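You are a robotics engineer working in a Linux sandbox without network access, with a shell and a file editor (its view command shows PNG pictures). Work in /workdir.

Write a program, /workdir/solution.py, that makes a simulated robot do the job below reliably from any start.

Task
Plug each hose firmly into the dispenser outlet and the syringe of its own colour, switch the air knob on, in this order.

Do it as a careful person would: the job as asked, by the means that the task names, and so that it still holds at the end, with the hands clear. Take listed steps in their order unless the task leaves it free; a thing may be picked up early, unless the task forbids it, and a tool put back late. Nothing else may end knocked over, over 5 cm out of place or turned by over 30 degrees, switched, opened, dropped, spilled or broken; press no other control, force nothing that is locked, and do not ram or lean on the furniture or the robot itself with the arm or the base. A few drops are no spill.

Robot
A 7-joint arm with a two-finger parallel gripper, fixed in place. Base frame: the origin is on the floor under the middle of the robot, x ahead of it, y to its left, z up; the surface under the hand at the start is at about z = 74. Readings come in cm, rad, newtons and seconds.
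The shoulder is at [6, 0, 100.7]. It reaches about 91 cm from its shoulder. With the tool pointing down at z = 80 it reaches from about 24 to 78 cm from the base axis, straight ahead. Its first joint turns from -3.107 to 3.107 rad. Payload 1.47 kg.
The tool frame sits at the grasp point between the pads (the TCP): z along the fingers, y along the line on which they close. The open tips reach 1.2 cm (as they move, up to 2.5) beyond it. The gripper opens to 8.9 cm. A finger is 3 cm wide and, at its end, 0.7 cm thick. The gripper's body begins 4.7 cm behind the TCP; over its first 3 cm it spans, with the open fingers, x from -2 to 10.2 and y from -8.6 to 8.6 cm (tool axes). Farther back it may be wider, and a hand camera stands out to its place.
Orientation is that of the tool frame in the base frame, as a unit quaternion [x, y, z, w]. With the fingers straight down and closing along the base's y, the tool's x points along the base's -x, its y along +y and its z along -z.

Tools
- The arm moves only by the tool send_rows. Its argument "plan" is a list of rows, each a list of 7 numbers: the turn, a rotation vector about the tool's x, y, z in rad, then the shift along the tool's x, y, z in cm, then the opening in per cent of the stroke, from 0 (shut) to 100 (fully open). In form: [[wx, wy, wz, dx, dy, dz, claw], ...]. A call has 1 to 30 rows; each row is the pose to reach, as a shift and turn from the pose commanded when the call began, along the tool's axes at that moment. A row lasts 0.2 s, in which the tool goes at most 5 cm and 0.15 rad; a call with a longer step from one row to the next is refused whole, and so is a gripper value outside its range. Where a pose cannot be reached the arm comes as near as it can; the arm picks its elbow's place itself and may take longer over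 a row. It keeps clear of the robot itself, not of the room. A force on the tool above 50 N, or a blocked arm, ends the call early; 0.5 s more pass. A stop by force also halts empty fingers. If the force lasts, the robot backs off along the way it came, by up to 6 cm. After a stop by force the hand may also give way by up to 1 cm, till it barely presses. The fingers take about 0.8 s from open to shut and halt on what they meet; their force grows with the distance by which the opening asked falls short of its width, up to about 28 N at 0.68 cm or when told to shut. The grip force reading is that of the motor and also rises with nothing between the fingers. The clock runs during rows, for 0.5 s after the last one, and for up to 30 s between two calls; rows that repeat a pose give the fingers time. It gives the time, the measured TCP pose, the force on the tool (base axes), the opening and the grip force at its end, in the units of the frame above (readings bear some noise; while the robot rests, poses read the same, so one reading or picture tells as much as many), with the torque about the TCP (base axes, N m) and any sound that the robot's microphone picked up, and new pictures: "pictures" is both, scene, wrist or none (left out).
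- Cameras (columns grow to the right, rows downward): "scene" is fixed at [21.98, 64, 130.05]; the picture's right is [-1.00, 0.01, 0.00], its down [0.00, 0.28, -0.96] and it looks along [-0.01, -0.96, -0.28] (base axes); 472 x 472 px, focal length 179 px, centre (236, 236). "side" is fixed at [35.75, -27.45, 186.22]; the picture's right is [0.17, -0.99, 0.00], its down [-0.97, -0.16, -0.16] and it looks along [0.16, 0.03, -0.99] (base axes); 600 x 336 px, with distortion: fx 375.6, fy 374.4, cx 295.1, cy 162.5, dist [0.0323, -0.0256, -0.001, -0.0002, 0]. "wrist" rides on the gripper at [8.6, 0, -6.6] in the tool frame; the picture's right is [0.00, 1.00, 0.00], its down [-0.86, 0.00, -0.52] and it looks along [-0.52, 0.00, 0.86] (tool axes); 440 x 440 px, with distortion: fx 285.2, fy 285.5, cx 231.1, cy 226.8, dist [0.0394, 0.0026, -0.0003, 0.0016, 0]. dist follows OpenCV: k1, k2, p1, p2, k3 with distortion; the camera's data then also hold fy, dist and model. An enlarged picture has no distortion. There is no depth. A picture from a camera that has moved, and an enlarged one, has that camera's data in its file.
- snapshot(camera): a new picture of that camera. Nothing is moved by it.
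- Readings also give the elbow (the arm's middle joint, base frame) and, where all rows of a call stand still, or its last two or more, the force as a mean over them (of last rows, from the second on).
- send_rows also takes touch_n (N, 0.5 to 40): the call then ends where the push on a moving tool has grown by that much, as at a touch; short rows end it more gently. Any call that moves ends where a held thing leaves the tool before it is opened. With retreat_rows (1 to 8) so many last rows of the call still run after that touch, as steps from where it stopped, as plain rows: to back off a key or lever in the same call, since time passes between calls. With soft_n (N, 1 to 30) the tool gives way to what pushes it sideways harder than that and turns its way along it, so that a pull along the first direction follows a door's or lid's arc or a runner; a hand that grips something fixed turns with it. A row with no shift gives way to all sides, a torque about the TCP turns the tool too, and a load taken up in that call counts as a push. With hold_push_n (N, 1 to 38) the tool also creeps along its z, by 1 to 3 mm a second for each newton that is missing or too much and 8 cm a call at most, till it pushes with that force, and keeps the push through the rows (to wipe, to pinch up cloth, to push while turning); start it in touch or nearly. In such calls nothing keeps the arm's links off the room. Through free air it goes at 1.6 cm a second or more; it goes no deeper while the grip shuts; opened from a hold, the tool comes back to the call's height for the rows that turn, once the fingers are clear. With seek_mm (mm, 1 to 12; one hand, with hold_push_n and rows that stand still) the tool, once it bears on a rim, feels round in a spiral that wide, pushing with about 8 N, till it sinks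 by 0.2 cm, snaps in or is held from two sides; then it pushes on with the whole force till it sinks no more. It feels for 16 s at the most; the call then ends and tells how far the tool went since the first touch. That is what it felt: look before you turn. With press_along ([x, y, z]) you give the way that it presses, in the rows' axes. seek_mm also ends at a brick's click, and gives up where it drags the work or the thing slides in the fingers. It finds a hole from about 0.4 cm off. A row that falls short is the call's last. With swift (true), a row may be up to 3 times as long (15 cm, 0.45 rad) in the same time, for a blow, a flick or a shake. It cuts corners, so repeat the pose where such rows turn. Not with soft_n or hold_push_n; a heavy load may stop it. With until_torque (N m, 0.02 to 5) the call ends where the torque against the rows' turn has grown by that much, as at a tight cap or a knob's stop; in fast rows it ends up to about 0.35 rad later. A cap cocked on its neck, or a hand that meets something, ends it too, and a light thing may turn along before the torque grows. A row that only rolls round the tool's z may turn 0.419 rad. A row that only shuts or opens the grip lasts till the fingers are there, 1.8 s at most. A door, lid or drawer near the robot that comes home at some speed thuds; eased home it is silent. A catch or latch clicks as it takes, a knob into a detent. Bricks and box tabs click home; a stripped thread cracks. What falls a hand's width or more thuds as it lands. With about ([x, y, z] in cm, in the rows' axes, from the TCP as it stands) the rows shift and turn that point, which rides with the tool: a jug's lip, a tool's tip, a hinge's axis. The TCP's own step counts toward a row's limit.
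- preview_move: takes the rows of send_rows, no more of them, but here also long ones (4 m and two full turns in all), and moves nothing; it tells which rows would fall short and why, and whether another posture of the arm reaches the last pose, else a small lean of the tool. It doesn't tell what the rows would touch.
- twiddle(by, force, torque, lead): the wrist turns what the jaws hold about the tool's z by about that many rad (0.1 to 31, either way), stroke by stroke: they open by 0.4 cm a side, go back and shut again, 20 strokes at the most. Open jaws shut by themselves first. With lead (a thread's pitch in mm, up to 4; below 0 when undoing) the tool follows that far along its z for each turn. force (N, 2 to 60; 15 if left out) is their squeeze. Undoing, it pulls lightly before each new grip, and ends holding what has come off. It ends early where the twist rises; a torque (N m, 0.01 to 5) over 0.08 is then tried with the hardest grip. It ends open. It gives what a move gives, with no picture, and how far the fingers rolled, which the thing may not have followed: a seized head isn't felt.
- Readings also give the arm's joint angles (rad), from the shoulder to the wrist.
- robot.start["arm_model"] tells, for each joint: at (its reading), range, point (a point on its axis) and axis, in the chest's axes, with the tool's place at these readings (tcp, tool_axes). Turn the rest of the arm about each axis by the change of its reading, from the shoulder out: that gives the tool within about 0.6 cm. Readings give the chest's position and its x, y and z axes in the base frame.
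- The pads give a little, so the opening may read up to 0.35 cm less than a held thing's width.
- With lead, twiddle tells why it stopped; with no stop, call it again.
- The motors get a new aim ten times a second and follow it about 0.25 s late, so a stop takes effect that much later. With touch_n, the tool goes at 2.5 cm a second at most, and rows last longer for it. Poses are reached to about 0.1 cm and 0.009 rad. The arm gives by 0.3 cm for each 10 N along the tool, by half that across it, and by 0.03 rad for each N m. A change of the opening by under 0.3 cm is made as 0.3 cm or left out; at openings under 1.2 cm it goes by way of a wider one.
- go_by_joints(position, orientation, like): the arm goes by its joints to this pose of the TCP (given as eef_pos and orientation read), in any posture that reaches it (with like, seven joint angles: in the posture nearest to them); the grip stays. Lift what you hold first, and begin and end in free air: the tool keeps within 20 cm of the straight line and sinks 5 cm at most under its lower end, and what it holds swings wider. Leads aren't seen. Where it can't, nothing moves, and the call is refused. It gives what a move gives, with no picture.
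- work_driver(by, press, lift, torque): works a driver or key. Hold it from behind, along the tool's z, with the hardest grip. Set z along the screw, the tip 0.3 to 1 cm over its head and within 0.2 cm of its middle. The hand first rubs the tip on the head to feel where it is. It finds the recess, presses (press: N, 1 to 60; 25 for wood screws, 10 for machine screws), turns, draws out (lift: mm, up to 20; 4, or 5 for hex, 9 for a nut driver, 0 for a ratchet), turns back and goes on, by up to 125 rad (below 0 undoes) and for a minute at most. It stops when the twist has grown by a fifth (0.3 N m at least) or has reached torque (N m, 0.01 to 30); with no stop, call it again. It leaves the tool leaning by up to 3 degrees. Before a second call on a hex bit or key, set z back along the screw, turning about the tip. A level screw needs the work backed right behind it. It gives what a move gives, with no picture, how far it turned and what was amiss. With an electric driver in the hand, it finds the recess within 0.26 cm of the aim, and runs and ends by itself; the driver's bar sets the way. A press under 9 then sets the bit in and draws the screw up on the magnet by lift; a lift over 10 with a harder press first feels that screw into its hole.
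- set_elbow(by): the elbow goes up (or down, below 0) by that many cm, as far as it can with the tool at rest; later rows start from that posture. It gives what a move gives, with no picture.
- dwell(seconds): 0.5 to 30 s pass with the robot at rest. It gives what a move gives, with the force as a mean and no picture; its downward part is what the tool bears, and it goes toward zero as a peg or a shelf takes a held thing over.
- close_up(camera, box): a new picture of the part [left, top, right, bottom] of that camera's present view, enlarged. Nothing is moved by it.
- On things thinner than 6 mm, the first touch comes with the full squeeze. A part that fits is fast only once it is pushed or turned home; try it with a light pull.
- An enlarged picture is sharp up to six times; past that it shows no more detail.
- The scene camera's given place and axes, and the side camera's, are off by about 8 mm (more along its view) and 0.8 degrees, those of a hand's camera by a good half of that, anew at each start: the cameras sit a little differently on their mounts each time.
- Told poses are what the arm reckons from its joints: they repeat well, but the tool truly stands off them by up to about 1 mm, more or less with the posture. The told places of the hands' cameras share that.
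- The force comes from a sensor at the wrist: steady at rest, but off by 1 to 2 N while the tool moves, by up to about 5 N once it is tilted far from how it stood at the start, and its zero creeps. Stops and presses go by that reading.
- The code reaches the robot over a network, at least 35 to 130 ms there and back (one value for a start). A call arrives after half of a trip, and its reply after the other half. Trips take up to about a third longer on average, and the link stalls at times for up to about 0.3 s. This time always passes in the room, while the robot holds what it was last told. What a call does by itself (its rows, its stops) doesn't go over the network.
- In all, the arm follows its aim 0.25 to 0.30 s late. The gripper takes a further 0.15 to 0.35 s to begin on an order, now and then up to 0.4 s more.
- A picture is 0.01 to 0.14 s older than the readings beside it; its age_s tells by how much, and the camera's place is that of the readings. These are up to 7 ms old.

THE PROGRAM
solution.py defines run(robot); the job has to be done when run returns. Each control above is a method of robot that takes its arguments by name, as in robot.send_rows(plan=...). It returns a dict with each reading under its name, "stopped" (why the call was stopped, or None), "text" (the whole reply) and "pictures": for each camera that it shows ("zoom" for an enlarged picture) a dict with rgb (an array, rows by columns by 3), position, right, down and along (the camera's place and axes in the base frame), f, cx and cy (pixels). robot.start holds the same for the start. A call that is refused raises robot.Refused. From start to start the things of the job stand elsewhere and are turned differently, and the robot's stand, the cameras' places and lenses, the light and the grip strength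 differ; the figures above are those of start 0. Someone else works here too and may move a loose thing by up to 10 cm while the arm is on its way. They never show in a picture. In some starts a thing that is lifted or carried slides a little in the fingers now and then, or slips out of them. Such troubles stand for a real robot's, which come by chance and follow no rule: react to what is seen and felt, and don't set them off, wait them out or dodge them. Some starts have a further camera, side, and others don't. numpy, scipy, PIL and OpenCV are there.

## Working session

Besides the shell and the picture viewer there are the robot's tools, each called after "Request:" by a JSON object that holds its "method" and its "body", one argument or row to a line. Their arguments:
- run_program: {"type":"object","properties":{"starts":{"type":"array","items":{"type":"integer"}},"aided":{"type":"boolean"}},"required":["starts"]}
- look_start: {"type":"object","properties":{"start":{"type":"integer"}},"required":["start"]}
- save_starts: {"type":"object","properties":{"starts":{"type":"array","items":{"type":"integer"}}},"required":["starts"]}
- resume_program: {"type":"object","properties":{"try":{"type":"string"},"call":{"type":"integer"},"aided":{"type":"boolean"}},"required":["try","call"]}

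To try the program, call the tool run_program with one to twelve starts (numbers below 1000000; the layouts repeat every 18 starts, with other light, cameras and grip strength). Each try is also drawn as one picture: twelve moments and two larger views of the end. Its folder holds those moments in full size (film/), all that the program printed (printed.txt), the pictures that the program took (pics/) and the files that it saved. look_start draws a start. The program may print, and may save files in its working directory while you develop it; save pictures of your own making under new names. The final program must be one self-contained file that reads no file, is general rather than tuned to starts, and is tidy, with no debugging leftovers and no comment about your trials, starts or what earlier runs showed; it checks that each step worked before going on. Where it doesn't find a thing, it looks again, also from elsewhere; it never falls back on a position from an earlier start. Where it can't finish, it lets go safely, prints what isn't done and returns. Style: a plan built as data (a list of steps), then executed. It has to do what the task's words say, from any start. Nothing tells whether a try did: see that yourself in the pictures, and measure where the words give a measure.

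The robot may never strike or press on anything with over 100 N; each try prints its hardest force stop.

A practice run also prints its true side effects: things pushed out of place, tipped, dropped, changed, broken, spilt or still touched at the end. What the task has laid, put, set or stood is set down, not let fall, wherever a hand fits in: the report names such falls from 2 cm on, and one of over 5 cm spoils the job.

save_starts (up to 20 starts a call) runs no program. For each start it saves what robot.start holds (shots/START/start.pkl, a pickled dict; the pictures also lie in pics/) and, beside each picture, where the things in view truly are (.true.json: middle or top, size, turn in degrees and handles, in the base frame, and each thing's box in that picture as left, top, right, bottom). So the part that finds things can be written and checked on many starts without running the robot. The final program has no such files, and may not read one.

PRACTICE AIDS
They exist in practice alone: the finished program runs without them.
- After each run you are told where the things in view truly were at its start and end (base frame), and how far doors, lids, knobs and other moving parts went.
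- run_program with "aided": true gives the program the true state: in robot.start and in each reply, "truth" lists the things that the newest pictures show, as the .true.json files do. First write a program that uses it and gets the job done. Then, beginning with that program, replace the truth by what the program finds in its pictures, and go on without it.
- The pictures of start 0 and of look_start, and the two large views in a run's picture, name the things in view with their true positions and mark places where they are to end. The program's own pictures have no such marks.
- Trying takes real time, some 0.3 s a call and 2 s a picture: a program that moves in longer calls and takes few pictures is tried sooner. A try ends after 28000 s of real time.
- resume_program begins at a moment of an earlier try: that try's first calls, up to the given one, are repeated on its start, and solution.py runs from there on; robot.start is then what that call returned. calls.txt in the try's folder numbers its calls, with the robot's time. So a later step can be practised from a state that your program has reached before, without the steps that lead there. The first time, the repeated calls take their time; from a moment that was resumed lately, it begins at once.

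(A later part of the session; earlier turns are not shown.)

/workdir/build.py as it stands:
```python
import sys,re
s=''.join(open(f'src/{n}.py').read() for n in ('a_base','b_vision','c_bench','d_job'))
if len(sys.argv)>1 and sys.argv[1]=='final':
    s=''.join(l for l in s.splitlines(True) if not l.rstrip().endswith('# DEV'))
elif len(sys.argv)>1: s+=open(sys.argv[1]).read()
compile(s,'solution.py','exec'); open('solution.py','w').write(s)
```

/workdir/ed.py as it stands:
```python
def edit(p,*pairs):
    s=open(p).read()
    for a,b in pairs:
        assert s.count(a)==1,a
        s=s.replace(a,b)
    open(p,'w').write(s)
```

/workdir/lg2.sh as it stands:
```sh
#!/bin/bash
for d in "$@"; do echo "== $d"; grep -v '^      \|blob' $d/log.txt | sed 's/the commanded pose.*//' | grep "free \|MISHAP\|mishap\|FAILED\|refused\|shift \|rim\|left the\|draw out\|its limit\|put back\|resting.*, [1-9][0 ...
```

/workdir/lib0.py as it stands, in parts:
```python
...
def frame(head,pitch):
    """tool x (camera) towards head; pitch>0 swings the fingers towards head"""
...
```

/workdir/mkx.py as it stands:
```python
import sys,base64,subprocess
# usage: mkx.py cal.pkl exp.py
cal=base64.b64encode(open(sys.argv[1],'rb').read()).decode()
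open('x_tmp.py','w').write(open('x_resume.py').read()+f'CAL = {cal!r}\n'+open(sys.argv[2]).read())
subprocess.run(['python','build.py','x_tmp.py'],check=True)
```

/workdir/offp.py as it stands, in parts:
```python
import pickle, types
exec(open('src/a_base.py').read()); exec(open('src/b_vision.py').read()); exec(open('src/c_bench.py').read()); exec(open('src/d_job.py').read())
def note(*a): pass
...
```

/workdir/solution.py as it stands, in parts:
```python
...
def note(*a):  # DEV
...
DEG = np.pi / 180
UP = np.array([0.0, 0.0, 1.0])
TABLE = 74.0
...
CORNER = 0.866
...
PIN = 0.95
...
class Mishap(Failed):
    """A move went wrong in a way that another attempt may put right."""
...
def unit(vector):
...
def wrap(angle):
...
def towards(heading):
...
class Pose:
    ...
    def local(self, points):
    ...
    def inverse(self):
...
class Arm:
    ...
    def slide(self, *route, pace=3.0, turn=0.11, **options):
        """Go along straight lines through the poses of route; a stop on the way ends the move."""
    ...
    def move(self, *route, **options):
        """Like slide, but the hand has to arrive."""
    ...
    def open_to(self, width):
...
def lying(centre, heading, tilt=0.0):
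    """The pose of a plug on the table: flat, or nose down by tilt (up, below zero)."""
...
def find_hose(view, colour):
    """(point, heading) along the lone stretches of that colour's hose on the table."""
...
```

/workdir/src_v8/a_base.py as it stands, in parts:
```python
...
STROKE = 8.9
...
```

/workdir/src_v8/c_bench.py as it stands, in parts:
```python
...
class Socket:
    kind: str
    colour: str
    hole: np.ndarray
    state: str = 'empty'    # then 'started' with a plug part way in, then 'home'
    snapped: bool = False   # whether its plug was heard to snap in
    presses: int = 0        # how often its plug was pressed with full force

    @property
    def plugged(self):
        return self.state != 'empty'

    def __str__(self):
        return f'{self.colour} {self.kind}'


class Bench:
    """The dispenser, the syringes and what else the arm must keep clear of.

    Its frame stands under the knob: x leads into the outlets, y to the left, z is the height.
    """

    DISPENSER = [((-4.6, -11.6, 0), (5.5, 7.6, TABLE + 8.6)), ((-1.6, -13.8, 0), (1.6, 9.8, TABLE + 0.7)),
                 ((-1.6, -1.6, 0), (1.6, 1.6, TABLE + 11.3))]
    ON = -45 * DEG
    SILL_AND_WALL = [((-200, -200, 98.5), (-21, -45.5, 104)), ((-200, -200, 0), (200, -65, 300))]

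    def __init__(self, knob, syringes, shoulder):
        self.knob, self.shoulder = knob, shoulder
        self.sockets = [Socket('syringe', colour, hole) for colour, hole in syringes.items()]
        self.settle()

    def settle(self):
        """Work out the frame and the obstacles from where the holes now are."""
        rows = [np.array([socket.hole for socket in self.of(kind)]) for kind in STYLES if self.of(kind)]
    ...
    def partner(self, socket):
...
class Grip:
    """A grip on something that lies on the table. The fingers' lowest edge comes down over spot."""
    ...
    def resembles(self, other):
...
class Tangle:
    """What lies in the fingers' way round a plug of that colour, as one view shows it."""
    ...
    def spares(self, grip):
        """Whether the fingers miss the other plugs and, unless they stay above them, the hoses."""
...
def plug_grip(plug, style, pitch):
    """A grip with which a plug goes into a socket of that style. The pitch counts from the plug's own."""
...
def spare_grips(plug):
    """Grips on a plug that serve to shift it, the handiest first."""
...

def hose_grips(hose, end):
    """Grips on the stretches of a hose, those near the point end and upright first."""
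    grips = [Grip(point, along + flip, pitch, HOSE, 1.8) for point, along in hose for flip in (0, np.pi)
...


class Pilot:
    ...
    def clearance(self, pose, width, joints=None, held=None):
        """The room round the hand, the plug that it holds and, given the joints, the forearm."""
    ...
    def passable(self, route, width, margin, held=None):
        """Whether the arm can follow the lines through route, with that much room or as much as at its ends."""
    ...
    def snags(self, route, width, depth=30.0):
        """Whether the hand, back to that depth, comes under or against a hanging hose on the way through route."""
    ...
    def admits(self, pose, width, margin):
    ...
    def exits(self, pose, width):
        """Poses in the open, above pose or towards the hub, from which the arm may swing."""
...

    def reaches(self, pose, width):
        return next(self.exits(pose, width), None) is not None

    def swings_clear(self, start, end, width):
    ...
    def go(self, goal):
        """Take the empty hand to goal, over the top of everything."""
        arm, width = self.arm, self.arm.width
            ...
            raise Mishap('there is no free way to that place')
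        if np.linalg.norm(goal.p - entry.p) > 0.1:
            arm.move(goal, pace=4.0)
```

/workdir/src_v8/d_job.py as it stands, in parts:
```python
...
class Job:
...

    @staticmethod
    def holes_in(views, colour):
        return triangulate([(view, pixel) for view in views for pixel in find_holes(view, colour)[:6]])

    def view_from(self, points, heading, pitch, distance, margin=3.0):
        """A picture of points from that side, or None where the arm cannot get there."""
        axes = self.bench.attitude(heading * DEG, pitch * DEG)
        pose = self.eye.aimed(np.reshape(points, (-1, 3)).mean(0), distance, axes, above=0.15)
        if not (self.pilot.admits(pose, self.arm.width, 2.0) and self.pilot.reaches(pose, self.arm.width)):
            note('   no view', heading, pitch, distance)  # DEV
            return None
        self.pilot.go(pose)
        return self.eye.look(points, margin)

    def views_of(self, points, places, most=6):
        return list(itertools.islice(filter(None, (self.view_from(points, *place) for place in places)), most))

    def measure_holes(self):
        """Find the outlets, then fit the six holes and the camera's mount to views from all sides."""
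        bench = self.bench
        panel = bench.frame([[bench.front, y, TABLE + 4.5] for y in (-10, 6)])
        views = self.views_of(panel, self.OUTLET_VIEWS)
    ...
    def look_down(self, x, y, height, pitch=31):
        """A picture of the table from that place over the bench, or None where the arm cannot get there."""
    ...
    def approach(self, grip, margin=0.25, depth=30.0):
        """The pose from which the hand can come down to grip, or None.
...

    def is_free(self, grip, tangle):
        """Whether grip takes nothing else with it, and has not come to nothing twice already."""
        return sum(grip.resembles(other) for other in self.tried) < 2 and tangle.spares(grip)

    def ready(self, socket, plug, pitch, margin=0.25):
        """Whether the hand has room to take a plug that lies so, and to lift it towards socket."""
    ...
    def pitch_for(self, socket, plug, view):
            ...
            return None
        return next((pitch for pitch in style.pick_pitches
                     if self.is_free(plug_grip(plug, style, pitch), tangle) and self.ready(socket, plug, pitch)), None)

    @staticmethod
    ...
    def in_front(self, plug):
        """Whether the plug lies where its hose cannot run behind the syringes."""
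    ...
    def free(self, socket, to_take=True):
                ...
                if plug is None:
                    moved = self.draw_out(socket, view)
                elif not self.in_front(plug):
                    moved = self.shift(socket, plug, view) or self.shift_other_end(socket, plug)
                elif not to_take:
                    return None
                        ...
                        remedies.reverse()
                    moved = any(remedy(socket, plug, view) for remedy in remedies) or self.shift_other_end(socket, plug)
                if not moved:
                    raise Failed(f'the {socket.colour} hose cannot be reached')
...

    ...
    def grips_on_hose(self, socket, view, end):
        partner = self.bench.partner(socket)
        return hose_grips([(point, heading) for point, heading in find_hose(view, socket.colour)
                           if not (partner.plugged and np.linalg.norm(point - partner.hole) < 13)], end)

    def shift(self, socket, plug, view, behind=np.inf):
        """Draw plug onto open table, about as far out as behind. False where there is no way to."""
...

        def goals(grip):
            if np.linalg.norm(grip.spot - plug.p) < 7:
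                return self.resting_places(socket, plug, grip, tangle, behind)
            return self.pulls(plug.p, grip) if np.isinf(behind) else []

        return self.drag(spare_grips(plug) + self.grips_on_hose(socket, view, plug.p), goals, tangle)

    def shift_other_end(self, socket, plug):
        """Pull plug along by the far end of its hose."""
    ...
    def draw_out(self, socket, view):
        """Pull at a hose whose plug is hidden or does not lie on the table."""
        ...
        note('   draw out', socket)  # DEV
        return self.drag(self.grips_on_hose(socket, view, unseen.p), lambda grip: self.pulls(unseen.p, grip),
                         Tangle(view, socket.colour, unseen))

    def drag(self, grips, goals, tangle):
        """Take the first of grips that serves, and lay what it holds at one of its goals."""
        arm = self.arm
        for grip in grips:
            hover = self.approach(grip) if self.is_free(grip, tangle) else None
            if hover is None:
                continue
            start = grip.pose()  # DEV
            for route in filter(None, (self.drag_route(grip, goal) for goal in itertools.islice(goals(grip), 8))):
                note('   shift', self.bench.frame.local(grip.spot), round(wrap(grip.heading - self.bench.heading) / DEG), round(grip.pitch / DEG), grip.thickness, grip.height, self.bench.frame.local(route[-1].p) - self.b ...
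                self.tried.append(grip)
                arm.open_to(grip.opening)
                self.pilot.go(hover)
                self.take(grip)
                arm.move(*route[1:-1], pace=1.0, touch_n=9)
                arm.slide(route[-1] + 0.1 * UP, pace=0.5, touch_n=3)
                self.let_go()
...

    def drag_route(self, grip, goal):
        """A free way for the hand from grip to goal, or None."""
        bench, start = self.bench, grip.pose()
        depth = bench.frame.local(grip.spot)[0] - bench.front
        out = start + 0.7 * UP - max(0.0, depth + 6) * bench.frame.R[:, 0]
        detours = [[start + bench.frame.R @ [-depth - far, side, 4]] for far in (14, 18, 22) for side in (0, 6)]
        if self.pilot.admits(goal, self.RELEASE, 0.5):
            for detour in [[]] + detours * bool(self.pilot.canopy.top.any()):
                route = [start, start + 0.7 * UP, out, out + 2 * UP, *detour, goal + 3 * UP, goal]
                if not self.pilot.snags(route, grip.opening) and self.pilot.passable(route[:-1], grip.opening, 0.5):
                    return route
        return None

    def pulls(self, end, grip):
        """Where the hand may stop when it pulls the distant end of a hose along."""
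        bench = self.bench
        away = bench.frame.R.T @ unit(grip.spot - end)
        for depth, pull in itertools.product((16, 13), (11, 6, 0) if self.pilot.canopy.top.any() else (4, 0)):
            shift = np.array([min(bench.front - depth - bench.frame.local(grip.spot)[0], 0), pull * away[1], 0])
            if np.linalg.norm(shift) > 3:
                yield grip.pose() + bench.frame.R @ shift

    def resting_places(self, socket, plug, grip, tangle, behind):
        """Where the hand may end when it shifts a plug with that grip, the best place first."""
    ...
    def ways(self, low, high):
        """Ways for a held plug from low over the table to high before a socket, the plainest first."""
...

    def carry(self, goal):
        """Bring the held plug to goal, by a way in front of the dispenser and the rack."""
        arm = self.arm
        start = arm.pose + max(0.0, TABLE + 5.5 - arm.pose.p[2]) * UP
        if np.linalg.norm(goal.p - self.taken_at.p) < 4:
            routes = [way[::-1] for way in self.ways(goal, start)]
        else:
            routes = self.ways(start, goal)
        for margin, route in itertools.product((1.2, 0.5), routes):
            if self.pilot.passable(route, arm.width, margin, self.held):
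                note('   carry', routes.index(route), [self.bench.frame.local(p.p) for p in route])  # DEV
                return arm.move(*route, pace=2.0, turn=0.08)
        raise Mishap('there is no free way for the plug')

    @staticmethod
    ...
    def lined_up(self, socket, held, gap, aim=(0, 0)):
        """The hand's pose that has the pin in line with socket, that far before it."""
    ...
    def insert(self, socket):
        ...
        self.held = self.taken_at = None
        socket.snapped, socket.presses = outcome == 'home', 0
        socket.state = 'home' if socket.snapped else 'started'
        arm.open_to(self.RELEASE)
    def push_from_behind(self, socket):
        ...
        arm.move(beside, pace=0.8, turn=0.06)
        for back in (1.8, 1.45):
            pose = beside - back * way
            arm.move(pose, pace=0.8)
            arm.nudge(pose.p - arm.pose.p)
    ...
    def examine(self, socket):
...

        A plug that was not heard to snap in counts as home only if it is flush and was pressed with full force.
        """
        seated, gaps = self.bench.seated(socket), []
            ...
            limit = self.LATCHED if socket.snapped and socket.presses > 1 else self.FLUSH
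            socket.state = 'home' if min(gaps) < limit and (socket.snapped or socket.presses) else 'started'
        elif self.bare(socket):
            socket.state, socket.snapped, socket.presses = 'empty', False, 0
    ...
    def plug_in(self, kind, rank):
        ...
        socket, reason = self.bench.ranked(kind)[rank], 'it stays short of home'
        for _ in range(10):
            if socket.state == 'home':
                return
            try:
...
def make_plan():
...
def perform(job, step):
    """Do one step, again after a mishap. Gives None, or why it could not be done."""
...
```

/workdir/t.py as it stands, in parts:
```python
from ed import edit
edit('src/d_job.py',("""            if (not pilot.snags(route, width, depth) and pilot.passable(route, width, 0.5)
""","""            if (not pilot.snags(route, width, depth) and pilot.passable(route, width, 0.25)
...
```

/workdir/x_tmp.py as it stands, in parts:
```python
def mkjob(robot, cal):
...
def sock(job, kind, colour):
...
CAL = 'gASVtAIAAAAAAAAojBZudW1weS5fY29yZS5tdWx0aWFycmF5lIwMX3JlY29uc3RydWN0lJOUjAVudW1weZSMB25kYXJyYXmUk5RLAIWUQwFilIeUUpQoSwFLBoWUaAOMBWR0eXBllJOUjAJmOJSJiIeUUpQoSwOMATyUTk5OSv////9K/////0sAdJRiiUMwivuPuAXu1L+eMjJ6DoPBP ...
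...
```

```bash
cd /workdir && cat runs/04[2358]_*/log.txt | grep -A14 '   ferrule' | grep 'ferrule\|behind' | awk '/ferrule/{w=w" "$2} /behind/{print $4, w, $5; w=""}' | sort | uniq -c; grep -h '   gap ' runs/04[58]_*/log.txt | awk '{print $3, $4,$5}' | sed 's/\[ */[/' | awk '{print $1,$2}' | sort | uniq -c | sort -k2,2 -k3,3 | head -80
```

```text
      1 outlet  0.31 0.81 home
      1 outlet  0.56 home
      1 outlet  0.62 home
      1 outlet  0.64 home
      1 outlet  0.65 0.6 0.6 0.65 0.65 0.6 0.65 0.6 0.6 0.36 0.73 0.75 home
      1 outlet  0.65 home
      3 outlet  0.68 home
      2 outlet  0.71 home
      1 outlet  0.72 home
      1 outlet  0.73 home
      3 outlet  0.75 home
      4 outlet  0.76 home
      2 outlet  0.77 home
      1 outlet  0.79 home
      3 outlet  0.8 home
      2 outlet  0.81 home
      1 outlet  0.87 home
      1 syringe  0.59 home
      1 syringe  0.6 0.68 home
      1 syringe  0.67 home
      5 syringe  0.68 home
      2 syringe  0.7 home
      3 syringe  0.71 home
      5 syringe  0.72 home
      6 syringe  0.73 home
      1 syringe  0.75 home
      1 syringe  0.76 0.81 home
      3 syringe  0.76 home
      1 syringe  0.77 0.71 home
      6 syringe  0.77 home
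      2 syringe  0.8 home
      1 syringe  0.81 home
      1 syringe  0.82 home
      1 syringe  0.85 home
      6 outlet [-0.
     10 outlet [-0.01
      4 outlet [-0.02
      1 outlet [-0.03
      1 outlet [-0.04
      1 outlet [-0.06
      2 outlet [-0.07
      1 outlet [-0.09
      1 outlet [-0.11
      1 outlet [-0.12
      1 outlet [-0.18
      5 outlet [0.
      6 outlet [0.01
      9 outlet [0.02
     15 outlet [0.03
      6 outlet [0.04
     10 outlet [0.05
      6 outlet [0.06
      1 outlet [0.55
      1 outlet [0.59
      1 outlet [0.82
      1 outlet [1.41
      1 outlet [1.53
      1 outlet [1.86
      4 outlet [1.87
      1 outlet [1.88
      9 outlet [1.89
      2 outlet [1.9
      1 outlet [1.92
      1 outlet [1.94
      1 outlet [1.99
      4 outlet [2.
      2 outlet [2.01
      1 outlet [2.03
      1 outlet [2.08
      1 syringe [-0.
      1 syringe [-0.01
      3 syringe [-0.02
      1 syringe [-0.03
      1 syringe [-0.09
      1 syringe [0.
      4 syringe [0.01
      8 syringe [0.02
     11 syringe [0.03
      9 syringe [0.04
     12 syringe [0.05
      9 syringe [0.06
      9 syringe [0.07
      3 syringe [0.08
      2 syringe [0.09
      5 syringe [0.1
      3 syringe [0.11
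      3 syringe [0.13
      2 syringe [1.07
      1 syringe [1.09
      2 syringe [1.41
      1 syringe [1.42
      2 syringe [1.44
```

```bash
cd /workdir && ls runs/048_start24/film | head -30; cat pf.py; grep -n -i 'yellow' runs/048_start24/printed.txt | head; ls runs/048_start24 | head -30; ls shots | tr '\n' ' '
```

```text
00_0s.png
01_28s.png
02_66s.png
03_96s.png
04_144s.png
05_186s.png
06_264s.png
07_329s.png
08_459s.png
09_574s.png
10_767s.png
11_840s.png
# pf.py run t0 t1 fmin fmax cols size : pictures in a time window, by focal length
exec(open('t42.py').read().split("if __name__")[0])
import subprocess
d=sys.argv[1]; t0,t1,f0,f1=map(float,sys.argv[2:6])
P=[(t,f) for t,f in pics(d) if t0<t<t1 and f0<json.load(open(f[:-4]+'.json'))['f']<f1]
print([(t,f.split('/')[-1][:3]) for t,f in P])
subprocess.run(['python','mont.py','m.png',sys.argv[6],sys.argv[7],*[f for _,f in P]])
2:  plug the second outlet (the yellow hose cannot be reached)
3:  check all plugs (the yellow hose cannot be reached)
4:  switch the air on (the air stays off, for no plug is home in the yellow outlet)
cal.pkl
calls.txt
canopy_0546.png
canopy_0634.png
canopy_0659.png
canopy_0684.png
canopy_0815.png
film
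film.png
gap_0163.pkl
gap_0169.pkl
gap_0177.pkl
gap_0233.pkl
gap_0239.pkl
gap_0247.pkl
gap_0531.pkl
gap_0757.pkl
gap_0759.pkl
gap_0762.pkl
gap_0769.pkl
gap_0774.pkl
gap_0781.pkl
gap_0789.pkl
gap_0802.pkl
hand_0137.pkl
hand_0143.pkl
hand_0207.pkl
hand_0214.pkl
hand_0305.pkl
hand_0311.pkl
0 1 10 11 12 13 14 15 16 17 2 3 4 5 6 7 8 9 
```

View /workdir/runs/048_start24/film.png

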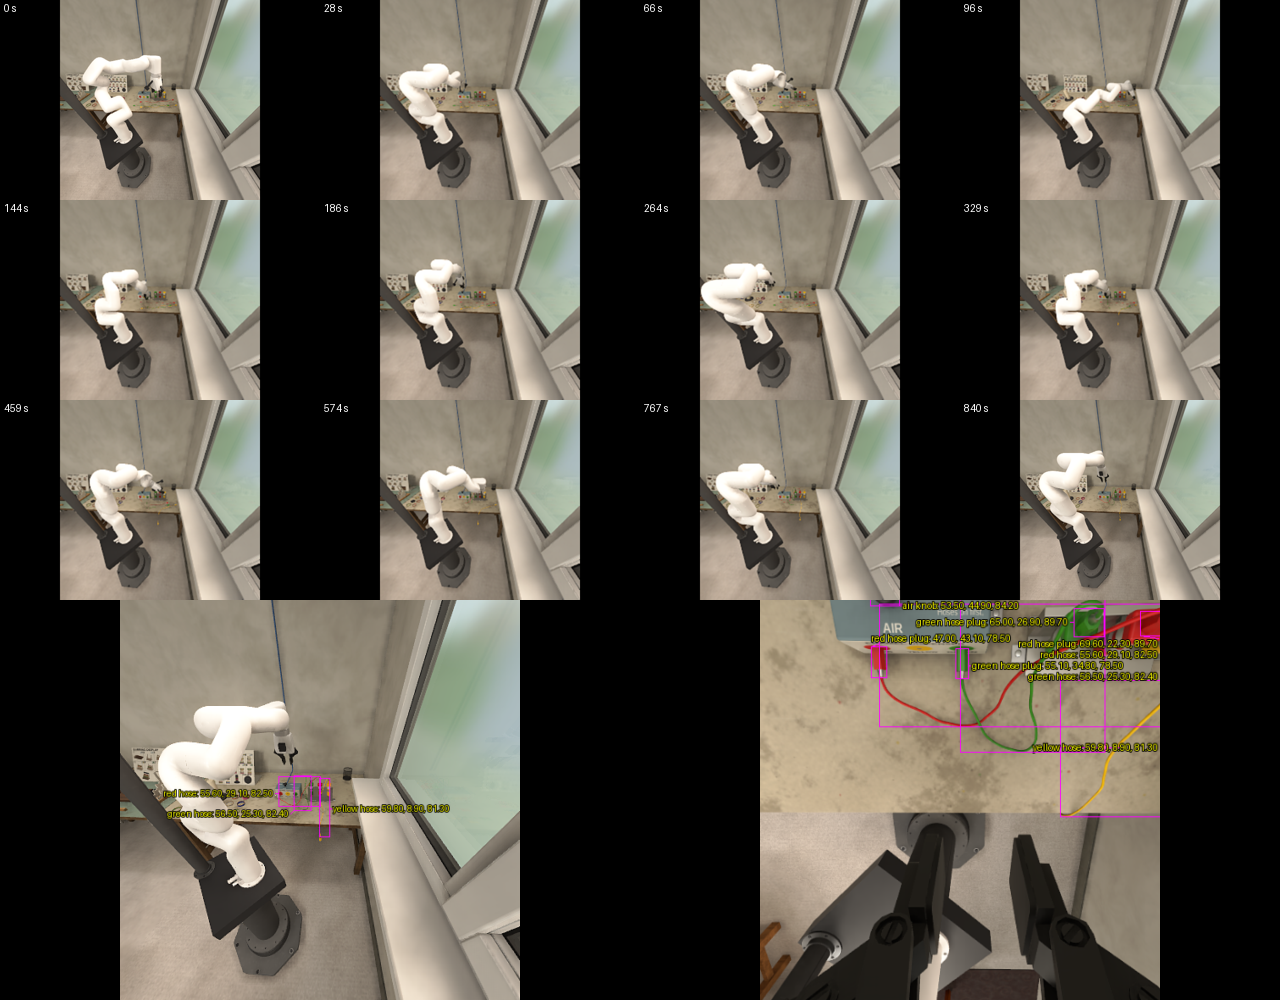

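```bash
cd /workdir && cat > p80.py <<'EOF'
from ed import edit
edit('src/c_bench.py',
("""    presses: int = 0        # how often its plug was pressed with full force
""","""    presses: int = 0        # how often its plug was pressed with full force
    gap: float = PIN        # how far its plug stands off
"""),
("""    ON = -45 * DEG
""","""    ON = -45 * DEG
    EDGE = -31.5    # of the table
"""),
("""def hose_grips(hose, end):""",
'''def rakes(plug, inward):
    """Places for the shut fingers on the far side of a plug, the handiest first."""
    return [Grip(plug.p + behind * towards(inward), inward + turn * DEG, pitch * DEG, 0.0, 0.0, height)
            for height, behind, pitch, turn in itertools.product((0.75, 1.1), (0.8, 0.3), (50, 56, 40, 25, 0),
                                                                 (0, -30, 30, 180, -150, 150))]


def hose_grips(hose, end):'''),
("""    def reaches(self, pose, width):
        return next(self.exits(pose, width), None) is not None
""","""    def reaches(self, pose, width, margin=0.5):
        return self.admits(pose, width, margin) and next(self.exits(pose, width), None) is not None
"""),
("""        if np.linalg.norm(goal.p - entry.p) > 0.1:
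            arm.move(goal, pace=4.0)""",
"""        if np.linalg.norm(goal.p - entry.p) > 0.1:
            arm.move(goal, pace=4.0, **({'touch_n': 15} if self.clearance(goal, width) < 2 else {}))"""),
)
edit('src/d_job.py',
("""        if not (self.pilot.admits(pose, self.arm.width, 2.0) and self.pilot.reaches(pose, self.arm.width)):
""","""        if not self.pilot.reaches(pose, self.arm.width, 2.0):
"""),
('''    def is_free(self, grip, tangle):
        """Whether grip takes nothing else with it, and has not come to nothing twice already."""
        return sum(grip.resembles(other) for other in self.tried) < 2 and tangle.spares(grip)
''','''    def is_spent(self, grip):
        """Whether grip has come to nothing twice already."""
        return sum(grip.resembles(other) for other in self.tried) >= 2

    def is_free(self, grip, tangle):
        return not self.is_spent(grip) and tangle.spares(grip)
'''),
('''        return next((pitch for pitch in style.pick_pitches
                     if self.is_free(plug_grip(plug, style, pitch), tangle) and self.ready(socket, plug, pitch)), None)
''','''        for pitch in style.pick_pitches:
            grip = plug_grip(plug, style, pitch)
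            if self.is_free(grip, tangle) and self.ready(socket, plug, pitch):
                held = grip.pose().inverse() * plug
                if self.route_for(held, self.ways(self.lifted(grip.pose()), self.lined_up(socket, held, 2.5))):
                    return pitch
        return None
'''),
('''                elif not self.in_front(plug):
                    moved = self.shift(socket, plug, view) or self.shift_other_end(socket, plug)
''','''                elif not self.in_front(plug):
                    moved = self.shift(socket, plug, view) or self.dislodge(socket, plug)
'''),
("""                    moved = any(remedy(socket, plug, view) for remedy in remedies) or self.shift_other_end(socket, plug)
""","""                    moved = any(remedy(socket, plug, view) for remedy in remedies) or self.dislodge(socket, plug)
"""),
('''        return hose_grips([(point, heading) for point, heading in find_hose(view, socket.colour)
                           if not (partner.plugged and np.linalg.norm(point - partner.hole) < 13)], end)
''','''        return hose_grips([(point, heading) for point, heading in find_hose(view, socket.colour)
                           if self.bench.frame.local(point)[0] > self.bench.EDGE + 2.5
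                           and not (partner.plugged and np.linalg.norm(point - partner.hole) < 13)], end)
'''),
('''        def goals(grip):
            if np.linalg.norm(grip.spot - plug.p) < 7:
                return self.resting_places(socket, plug, grip, tangle, behind)
            return self.pulls(plug.p, grip) if np.isinf(behind) else []

        return self.drag(spare_grips(plug) + self.grips_on_hose(socket, view, plug.p), goals, tangle)
''','''        def routes(grip):
            if np.linalg.norm(grip.spot - plug.p) < 7:
                return self.drag_routes(grip, self.resting_places(socket, plug, grip, tangle, behind))
            return self.pulls(plug.p, grip) if np.isinf(behind) else []

        return self.drag(spare_grips(plug) + self.grips_on_hose(socket, view, plug.p), routes, tangle)

    def dislodge(self, socket, plug):
        """Move a plug that offers no grip."""
        return self.shift_other_end(socket, plug) or self.rake(plug)

    def rake(self, plug):
        """Scrape a plug away from the station with the shut fingers."""
        arm, bench = self.arm, self.bench
        for grip in rakes(plug, bench.heading) if bench.frame.local(plug.p)[0] > bench.front - 12 else []:
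            hover = None if self.is_spent(grip) else self.approach(grip)
            if hover is not None:
                note('   shift rake', self.bench.frame.local(grip.spot), round(wrap(grip.heading - self.bench.heading) / DEG), round(grip.pitch / DEG), grip.height)  # DEV
                self.tried.append(grip)
                arm.open_to(0)
                self.pilot.go(hover)
                arm.move(grip.pose() + 2 * UP, touch_n=8)
                arm.slide(grip.pose(), pace=0.3, touch_n=2)
                arm.slide(arm.pose + bench.frame.R @ [-0.3, 0, -0.15], arm.pose + bench.frame.R @ [-4, 0, -0.3],
                          pace=0.5, touch_n=12)
                arm.slide(arm.pose + 3 * UP, pace=1.0)
                return True
        return False
'''),
('''        return self.drag(self.grips_on_hose(socket, view, unseen.p), lambda grip: self.pulls(unseen.p, grip),
                         Tangle(view, socket.colour, unseen))

    def drag(self, grips, goals, tangle):
        """Take the first of grips that serves, and lay what it holds at one of its goals."""
''','''        return self.drag(self.grips_on_hose(socket, view, unseen.p), lambda grip: self.pulls(unseen.p, grip),
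                         Tangle(view, socket.colour, unseen))

    def haul(self, socket):
        """Bring the end of a hose back that hangs over the table's edge."""
        bench = self.bench
        for view in filter(None, (self.look_down(bench.EDGE + 11, y, 40) for y in (0, -16, -32))):
            hose = [point for point, _ in find_hose(view, socket.colour)]
            end = min(hose, key=lambda point: bench.frame.local(point)[0], default=bench.knob)
            note('   draw out haul', bench.frame.local(end))  # DEV
            if bench.frame.local(end)[0] < bench.EDGE + 2.5:
                grips = [grip for grip in self.grips_on_hose(socket, view, end) if np.linalg.norm(grip.spot - end) < 12]
                if self.drag(grips, lambda grip: self.hoists(socket, grip), Tangle(view, socket.colour, lying(end, 0))):
                    return True
        return False

    def drag(self, grips, routes, tangle):
        """Take the first of grips that serves, and lay what it holds at the end of one of its routes."""
'''),
("""            for route in filter(None, (self.drag_route(grip, goal) for goal in itertools.islice(goals(grip), 8))):
""","""            for route in filter(lambda route: self.is_open(route, grip), routes(grip)):
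"""),
('''    def drag_route(self, grip, goal):
        """A free way for the hand from grip to goal, or None."""
        bench, start = self.bench, grip.pose()
        depth = bench.frame.local(grip.spot)[0] - bench.front
        out = start + 0.7 * UP - max(0.0, depth + 6) * bench.frame.R[:, 0]
        detours = [[start + bench.frame.R @ [-depth - far, side, 4]] for far in (14, 18, 22) for side in (0, 6)]
        if self.pilot.admits(goal, self.RELEASE, 0.5):
            for detour in [[]] + detours * bool(self.pilot.canopy.top.any()):
                route = [start, start + 0.7 * UP, out, out + 2 * UP, *detour, goal + 3 * UP, goal]
                if not self.pilot.snags(route, grip.opening) and self.pilot.passable(route[:-1], grip.opening, 0.5):
                    return route
        return None

    def pulls(self, end, grip):
        """Where the hand may stop when it pulls the distant end of a hose along."""
        bench = self.bench
        away = bench.frame.R.T @ unit(grip.spot - end)
        for depth, pull in itertools.product((16, 13), (11, 6, 0) if self.pilot.canopy.top.any() else (4, 0)):
            shift = np.array([min(bench.front - depth - bench.frame.local(grip.spot)[0], 0), pull * away[1], 0])
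            if np.linalg.norm(shift) > 3:
                yield grip.pose() + bench.frame.R @ shift
''','''    def is_open(self, route, grip):
        """Whether the hand can follow route with that grip, and let go at its end."""
        return (self.pilot.admits(route[-1], self.RELEASE, 0.5) and not self.pilot.snags(route, grip.opening)
                and self.pilot.passable(route[:-1], grip.opening, 0.25))

    def drag_routes(self, grip, goals):
        """Ways for the hand from grip to the first goals: low until it is clear of the station, then higher."""
        bench, start = self.bench, grip.pose()
        depth = bench.frame.local(grip.spot)[0] - bench.front
        detours = [[start + bench.frame.R @ [-depth - far, side, 4]] for far in (14, 18, 22) for side in (0, 6)]
        detours = [[]] + detours * bool(self.pilot.canopy.top.any())
        for goal in itertools.islice(goals, 8):
            for side, detour in itertools.product((0, -3, 3) if depth > -3 else (0,), detours):
                aside = start + bench.frame.R @ [0, side, 0.7]
                out = aside - max(0.0, depth + 6) * bench.frame.R[:, 0]
                yield [start, start + 0.7 * UP, aside, out, out + 2 * UP, *detour, goal + 3 * UP, goal]

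    def pulls(self, end, grip):
        """Ways for the hand that pull the distant end of a hose along."""
        bench = self.bench
        spot, away = bench.frame.local(grip.spot), bench.frame.R.T @ unit(grip.spot - end)
        shifts = [bench.frame.R @ [min(bench.front - depth - spot[0], 0), pull * away[1], 0]
                  for depth in (16, 13) for pull in ((11, 6, 0) if self.pilot.canopy.top.any() else (4, 0))]
        return self.drag_routes(grip, [grip.pose() + shift for shift in shifts if np.linalg.norm(shift) > 3])

    def hoists(self, socket, grip):
        """Ways for the hand that lift a hanging plug over the table's edge and lay its hose down behind it."""
        bench, start = self.bench, grip.pose()
        inward = bench.front - 12 - bench.frame.local(grip.spot)[0]
        side = np.sign(bench.frame.R[:, 1] @ (bench.partner(socket).hole - socket.hole))
        for along, height in itertools.product((22, 14, 7), (28, 20)):
            top, goal = (start + bench.frame.R @ shift for shift in ([inward, 0, height], [inward, side * along, 0]))
            yield [start, start + 3 * UP, top, goal + 3 * UP, goal]
'''),
("""                    moved = self.draw_out(socket, view)
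""","""                    moved = self.haul(socket) or self.draw_out(socket, view)
"""),
('''    def carry(self, goal):
        """Bring the held plug to goal, by a way in front of the dispenser and the rack."""
        arm = self.arm
        start = arm.pose + max(0.0, TABLE + 5.5 - arm.pose.p[2]) * UP
        if np.linalg.norm(goal.p - self.taken_at.p) < 4:
            routes = [way[::-1] for way in self.ways(goal, start)]
        else:
            routes = self.ways(start, goal)
        for margin, route in itertools.product((1.2, 0.5), routes):
            if self.pilot.passable(route, arm.width, margin, self.held):
                note('   carry', routes.index(route), [self.bench.frame.local(p.p) for p in route])  # DEV
                return arm.move(*route, pace=2.0, turn=0.08)
        raise Mishap('there is no free way for the plug')
''','''    @staticmethod
    def lifted(pose):
        return pose + max(0.0, TABLE + 5.5 - pose.p[2]) * UP

    def route_for(self, held, routes):
        """The first of routes that has plenty of room for the hand with a plug, else the first that has enough."""
        return next((route for margin, route in itertools.product((1.2, 0.5, 0.25), routes)
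                     if self.pilot.passable(route, 2 * CORNER, margin, held)), None)

    def carry(self, goal):
        """Bring the held plug to goal, by a way in front of the dispenser and the rack."""
        start = self.lifted(self.arm.pose)
        if np.linalg.norm(goal.p - self.taken_at.p) < 4:
            route = self.route_for(self.held, [way[::-1] for way in self.ways(goal, start)])
        else:
            route = self.route_for(self.held, self.ways(start, goal))
        if route is None:
            raise Mishap('there is no free way for the plug')
        note('   carry', [self.bench.frame.local(p.p) for p in route])  # DEV
        self.arm.move(*route, pace=2.0, turn=0.08)
'''),
("""        socket.snapped, socket.presses = outcome == 'home', 0
""","""        socket.snapped, socket.presses, socket.gap = outcome == 'home', 0, 0.6
"""),
("""        for back in (1.8, 1.45):
            pose = beside - back * way
""","""        for back in (1.2, 0.85):
            pose = beside - (socket.gap + back) * way
"""),
("""        A plug that was not heard to snap in counts as home only if it is flush and was pressed with full force.
""","""        A plug that was not heard to snap in counts as home only if it stays flush after several full presses.
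"""),
("""            socket.state = 'home' if min(gaps) < limit and (socket.snapped or socket.presses) else 'started'
""","""            socket.gap = max(0.0, min(gaps))
            socket.state = 'home' if socket.gap < limit and (socket.snapped or socket.presses > 3) else 'started'
"""),
("""        for _ in range(10):
            if socket.state == 'home':
""","""        for _ in range(12):
            if socket.state == 'home':
"""),
)
EOF
python p80.py && python build.py && python unused.py; python build.py final && awk 'length>120' solution.py; python build.py
```

```text
unused import time
```

```bash
cd /workdir && cat > p81.py <<'EOF'
from ed import edit
edit('src/d_job.py',
('''        """Whether the hand can follow route with that grip, and let go at its end."""
        return (self.pilot.admits(route[-1], self.RELEASE, 0.5) and not self.pilot.snags(route, grip.opening)
                and self.pilot.passable(route[:-1], grip.opening, 0.25))
''','''        return not self.pilot.snags(route, grip.opening) and self.pilot.passable(route[:-1], grip.opening, 0.25)
'''),
("""        for goal in itertools.islice(goals, 8):
""","""        for goal in filter(lambda goal: self.pilot.admits(goal, self.RELEASE, 0.5), itertools.islice(goals, 8)):
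"""))
EOF
python p81.py; grep -n '3[23][0-9]\.[0-9]' runs/048_start24/calls.txt | cut -c1-110 | head -30; tail -3 runs/048_start24/calls.txt | cut -c1-100; grep -v blob runs/048_start24/log.txt | grep -A8 'insert green outlet (0, 0) home'
```

```text
176:176 320.0 s send_rows
177:177 321.2 s send_rows
178:178 322.5 s send_rows
179:179 323.7 s send_rows
180:180 325.0 s send_rows
181:181 326.2 s send_rows
182:182 327.5 s send_rows
183:183 328.9 s send_rows
184:184 330.1 s send_rows
185:185 331.4 s send_rows
186:186 332.6 s send_rows
187:187 333.9 s send_rows
188:188 336.3 s send_rows
189:189 337.6 s send_rows
190:190 339.4 s go_by_joints
495 835.9 s send_rows
496 837.5 s send_rows
497 839.7 s go_by_joints
332.6 insert green outlet (0, 0) home
   draw out yellow outlet
355.5 FAILED plug the second outlet the yellow hose cannot be reached
362.4 free red outlet [-12.66   0.58  74.76] 94 True [(True, True)]
   resting 0.991 [(np.float64(0.991), 0)]
   relook [-0.02  0.01  0.04] 0.9998791310991061 [] [44.18 36.44 74.79] 48.90157717267033
   resting 0.992 [(np.float64(0.992), 0)]
   down [-0.02 -0.1  -0.04] [0.3 0.2 0. ]
   width 1.68
```

```bash
cd /workdir && cat > e1.py <<'EOF'
def run(robot):
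    job = mkjob(robot, CAL); b = job.bench; arm = job.arm; arm.opening = 100 * arm.width / STROKE
    sock(job, 'outlet', 'green').state = 'home'; sock(job, 'outlet', 'green').snapped = True
    for step in make_plan()[6:]:
        print(step.aim, perform(job, step), arm.clock)
EOF
python mkx.py runs/048_start24/cal.pkl e1.py
```

```text
(no output)
```

Request:
{"method": "resume_program", "body": {
  "try": "048_start24",
  "call": 188
}}

```text
start 24: the program ran to its end; ended at 940 s after 333 calls; force stops 0; side effects: none; picture: runs/053_start24/film.png
truly, at the start (base frame, cm): yellow hose middle [57.6, 11.4, 74.4]; yellow hose plug middle [38.5, 26.0, 74.8], turned 49.0 degrees; yellow hose plug middle [76.8, -3.1, 74.7], turned -128.0 degrees; green hose middle [50.5, 19.5, 74.4]; green hose plug middle [32.9, 35.7, 74.7], turned 47.0 degrees; green hose plug middle [68.5, 4.0, 74.7], turned -125.0 degrees; red hose middle [62.7, 21.6, 74.3]; red hose plug middle [43.9, 36.7, 74.7], turned 54.0 degrees; red hose plug middle [83.2, 8.3, 74.7], turned -126.0 degrees; air knob middle [53.5, 44.9, 84.2], turned to 0.0 degrees (shut 0.0, open 90.0)
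truly, at the end (base frame, cm): yellow hose middle [59.5, 24.6, 84.2]; yellow hose plug middle [51.1, 39.0, 78.5], turned -44.0 degrees; yellow hose plug middle [74.2, 17.7, 89.7], turned 43.0 degrees; green hose middle [55.8, 25.4, 81.2]; green hose plug middle [55.1, 34.8, 78.5], turned -43.0 degrees; green hose plug middle [65.0, 26.9, 89.7], turned 104.0 degrees; red hose middle [55.7, 29.6, 83.2]; red hose plug middle [47.0, 43.1, 78.5], turned -44.0 degrees; red hose plug middle [69.6, 22.3, 89.7], turned 78.0 degrees; air knob middle [53.5, 44.9, 84.2], turned to 90.0 degrees (shut 0.0, open 90.0)
truly, parts that move: air knob turns from 0 (shut) to 90 (open) degrees: 0 at the start, 0 to 90 on the way, 90 at the end
plug the second outlet None 495.1
plug the third outlet None 582.3
plug the first syringe None 695.6
plug the second syringe None 808.6
plug the third syringe None 881.6
check all plugs None 906.9
switch the air on None 936.5
take the hand clear None 939.6
```

```bash
cd /workdir && ./lg2.sh runs/053_start24; python snaps.py 'runs/053_*'; python build.py
```

```text
== runs/053_start24
   draw out haul [ 0.    0.   84.54]
   draw out haul [-31.43 -27.97  74.22]
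   shift [-28.35 -29.85  74.22] -29 0 0.45 0.1 [11.72 -7.    0.  ] 5
416.0 free yellow outlet [-24.01 -14.08  74.75] 110 True [(False, True)]
   shift [-23.69 -14.73  74.75] 112 0 1.732 0.51 [3.06 0.   0.  ] 7
447.1 free yellow outlet [-20.63 -14.13  74.71] 85 True [(True, True)]
499.6 free red outlet [-12.66   0.61  74.76] 93 True [(True, False)]
   shift [-12.61   0.63  74.75] 94 0 1.732 0.1 [-0.52  4.5   0.  ] 7
530.0 free red outlet [-13.08   5.01  74.76] 84 True [(True, True)]
587.3 free green syringe [-19.73 -40.04  74.78] -63 True [(True, True), (True, True), (True, True)]
   shift [ -9.21 -33.35  74.75] -19 52 1.732 0.1 [-16.68  -4.34   0.  ] 7
638.6 free green syringe [-19.73 -40.05  74.79] -63 True [(True, True), (True, True), (True, True)]
712.9 free red syringe [-12.32 -39.3   74.78] -83 True [(True, False), (True, False), (True, False)]
   shift [-12.3  -39.27  74.75] -83 0 1.732 0.1 [-2.33  1.5   0.  ] 7
751.0 free red syringe [-14.62 -37.76  74.78] -80 True [(True, True), (True, True), (True, True)]
825.9 free yellow syringe [-26.86 -37.58  74.75] -70 True [(True, True), (True, True), (True, True)]
053_start24 oy:h15 or:h27 sg:h24 sr:h17 sy:h21
```

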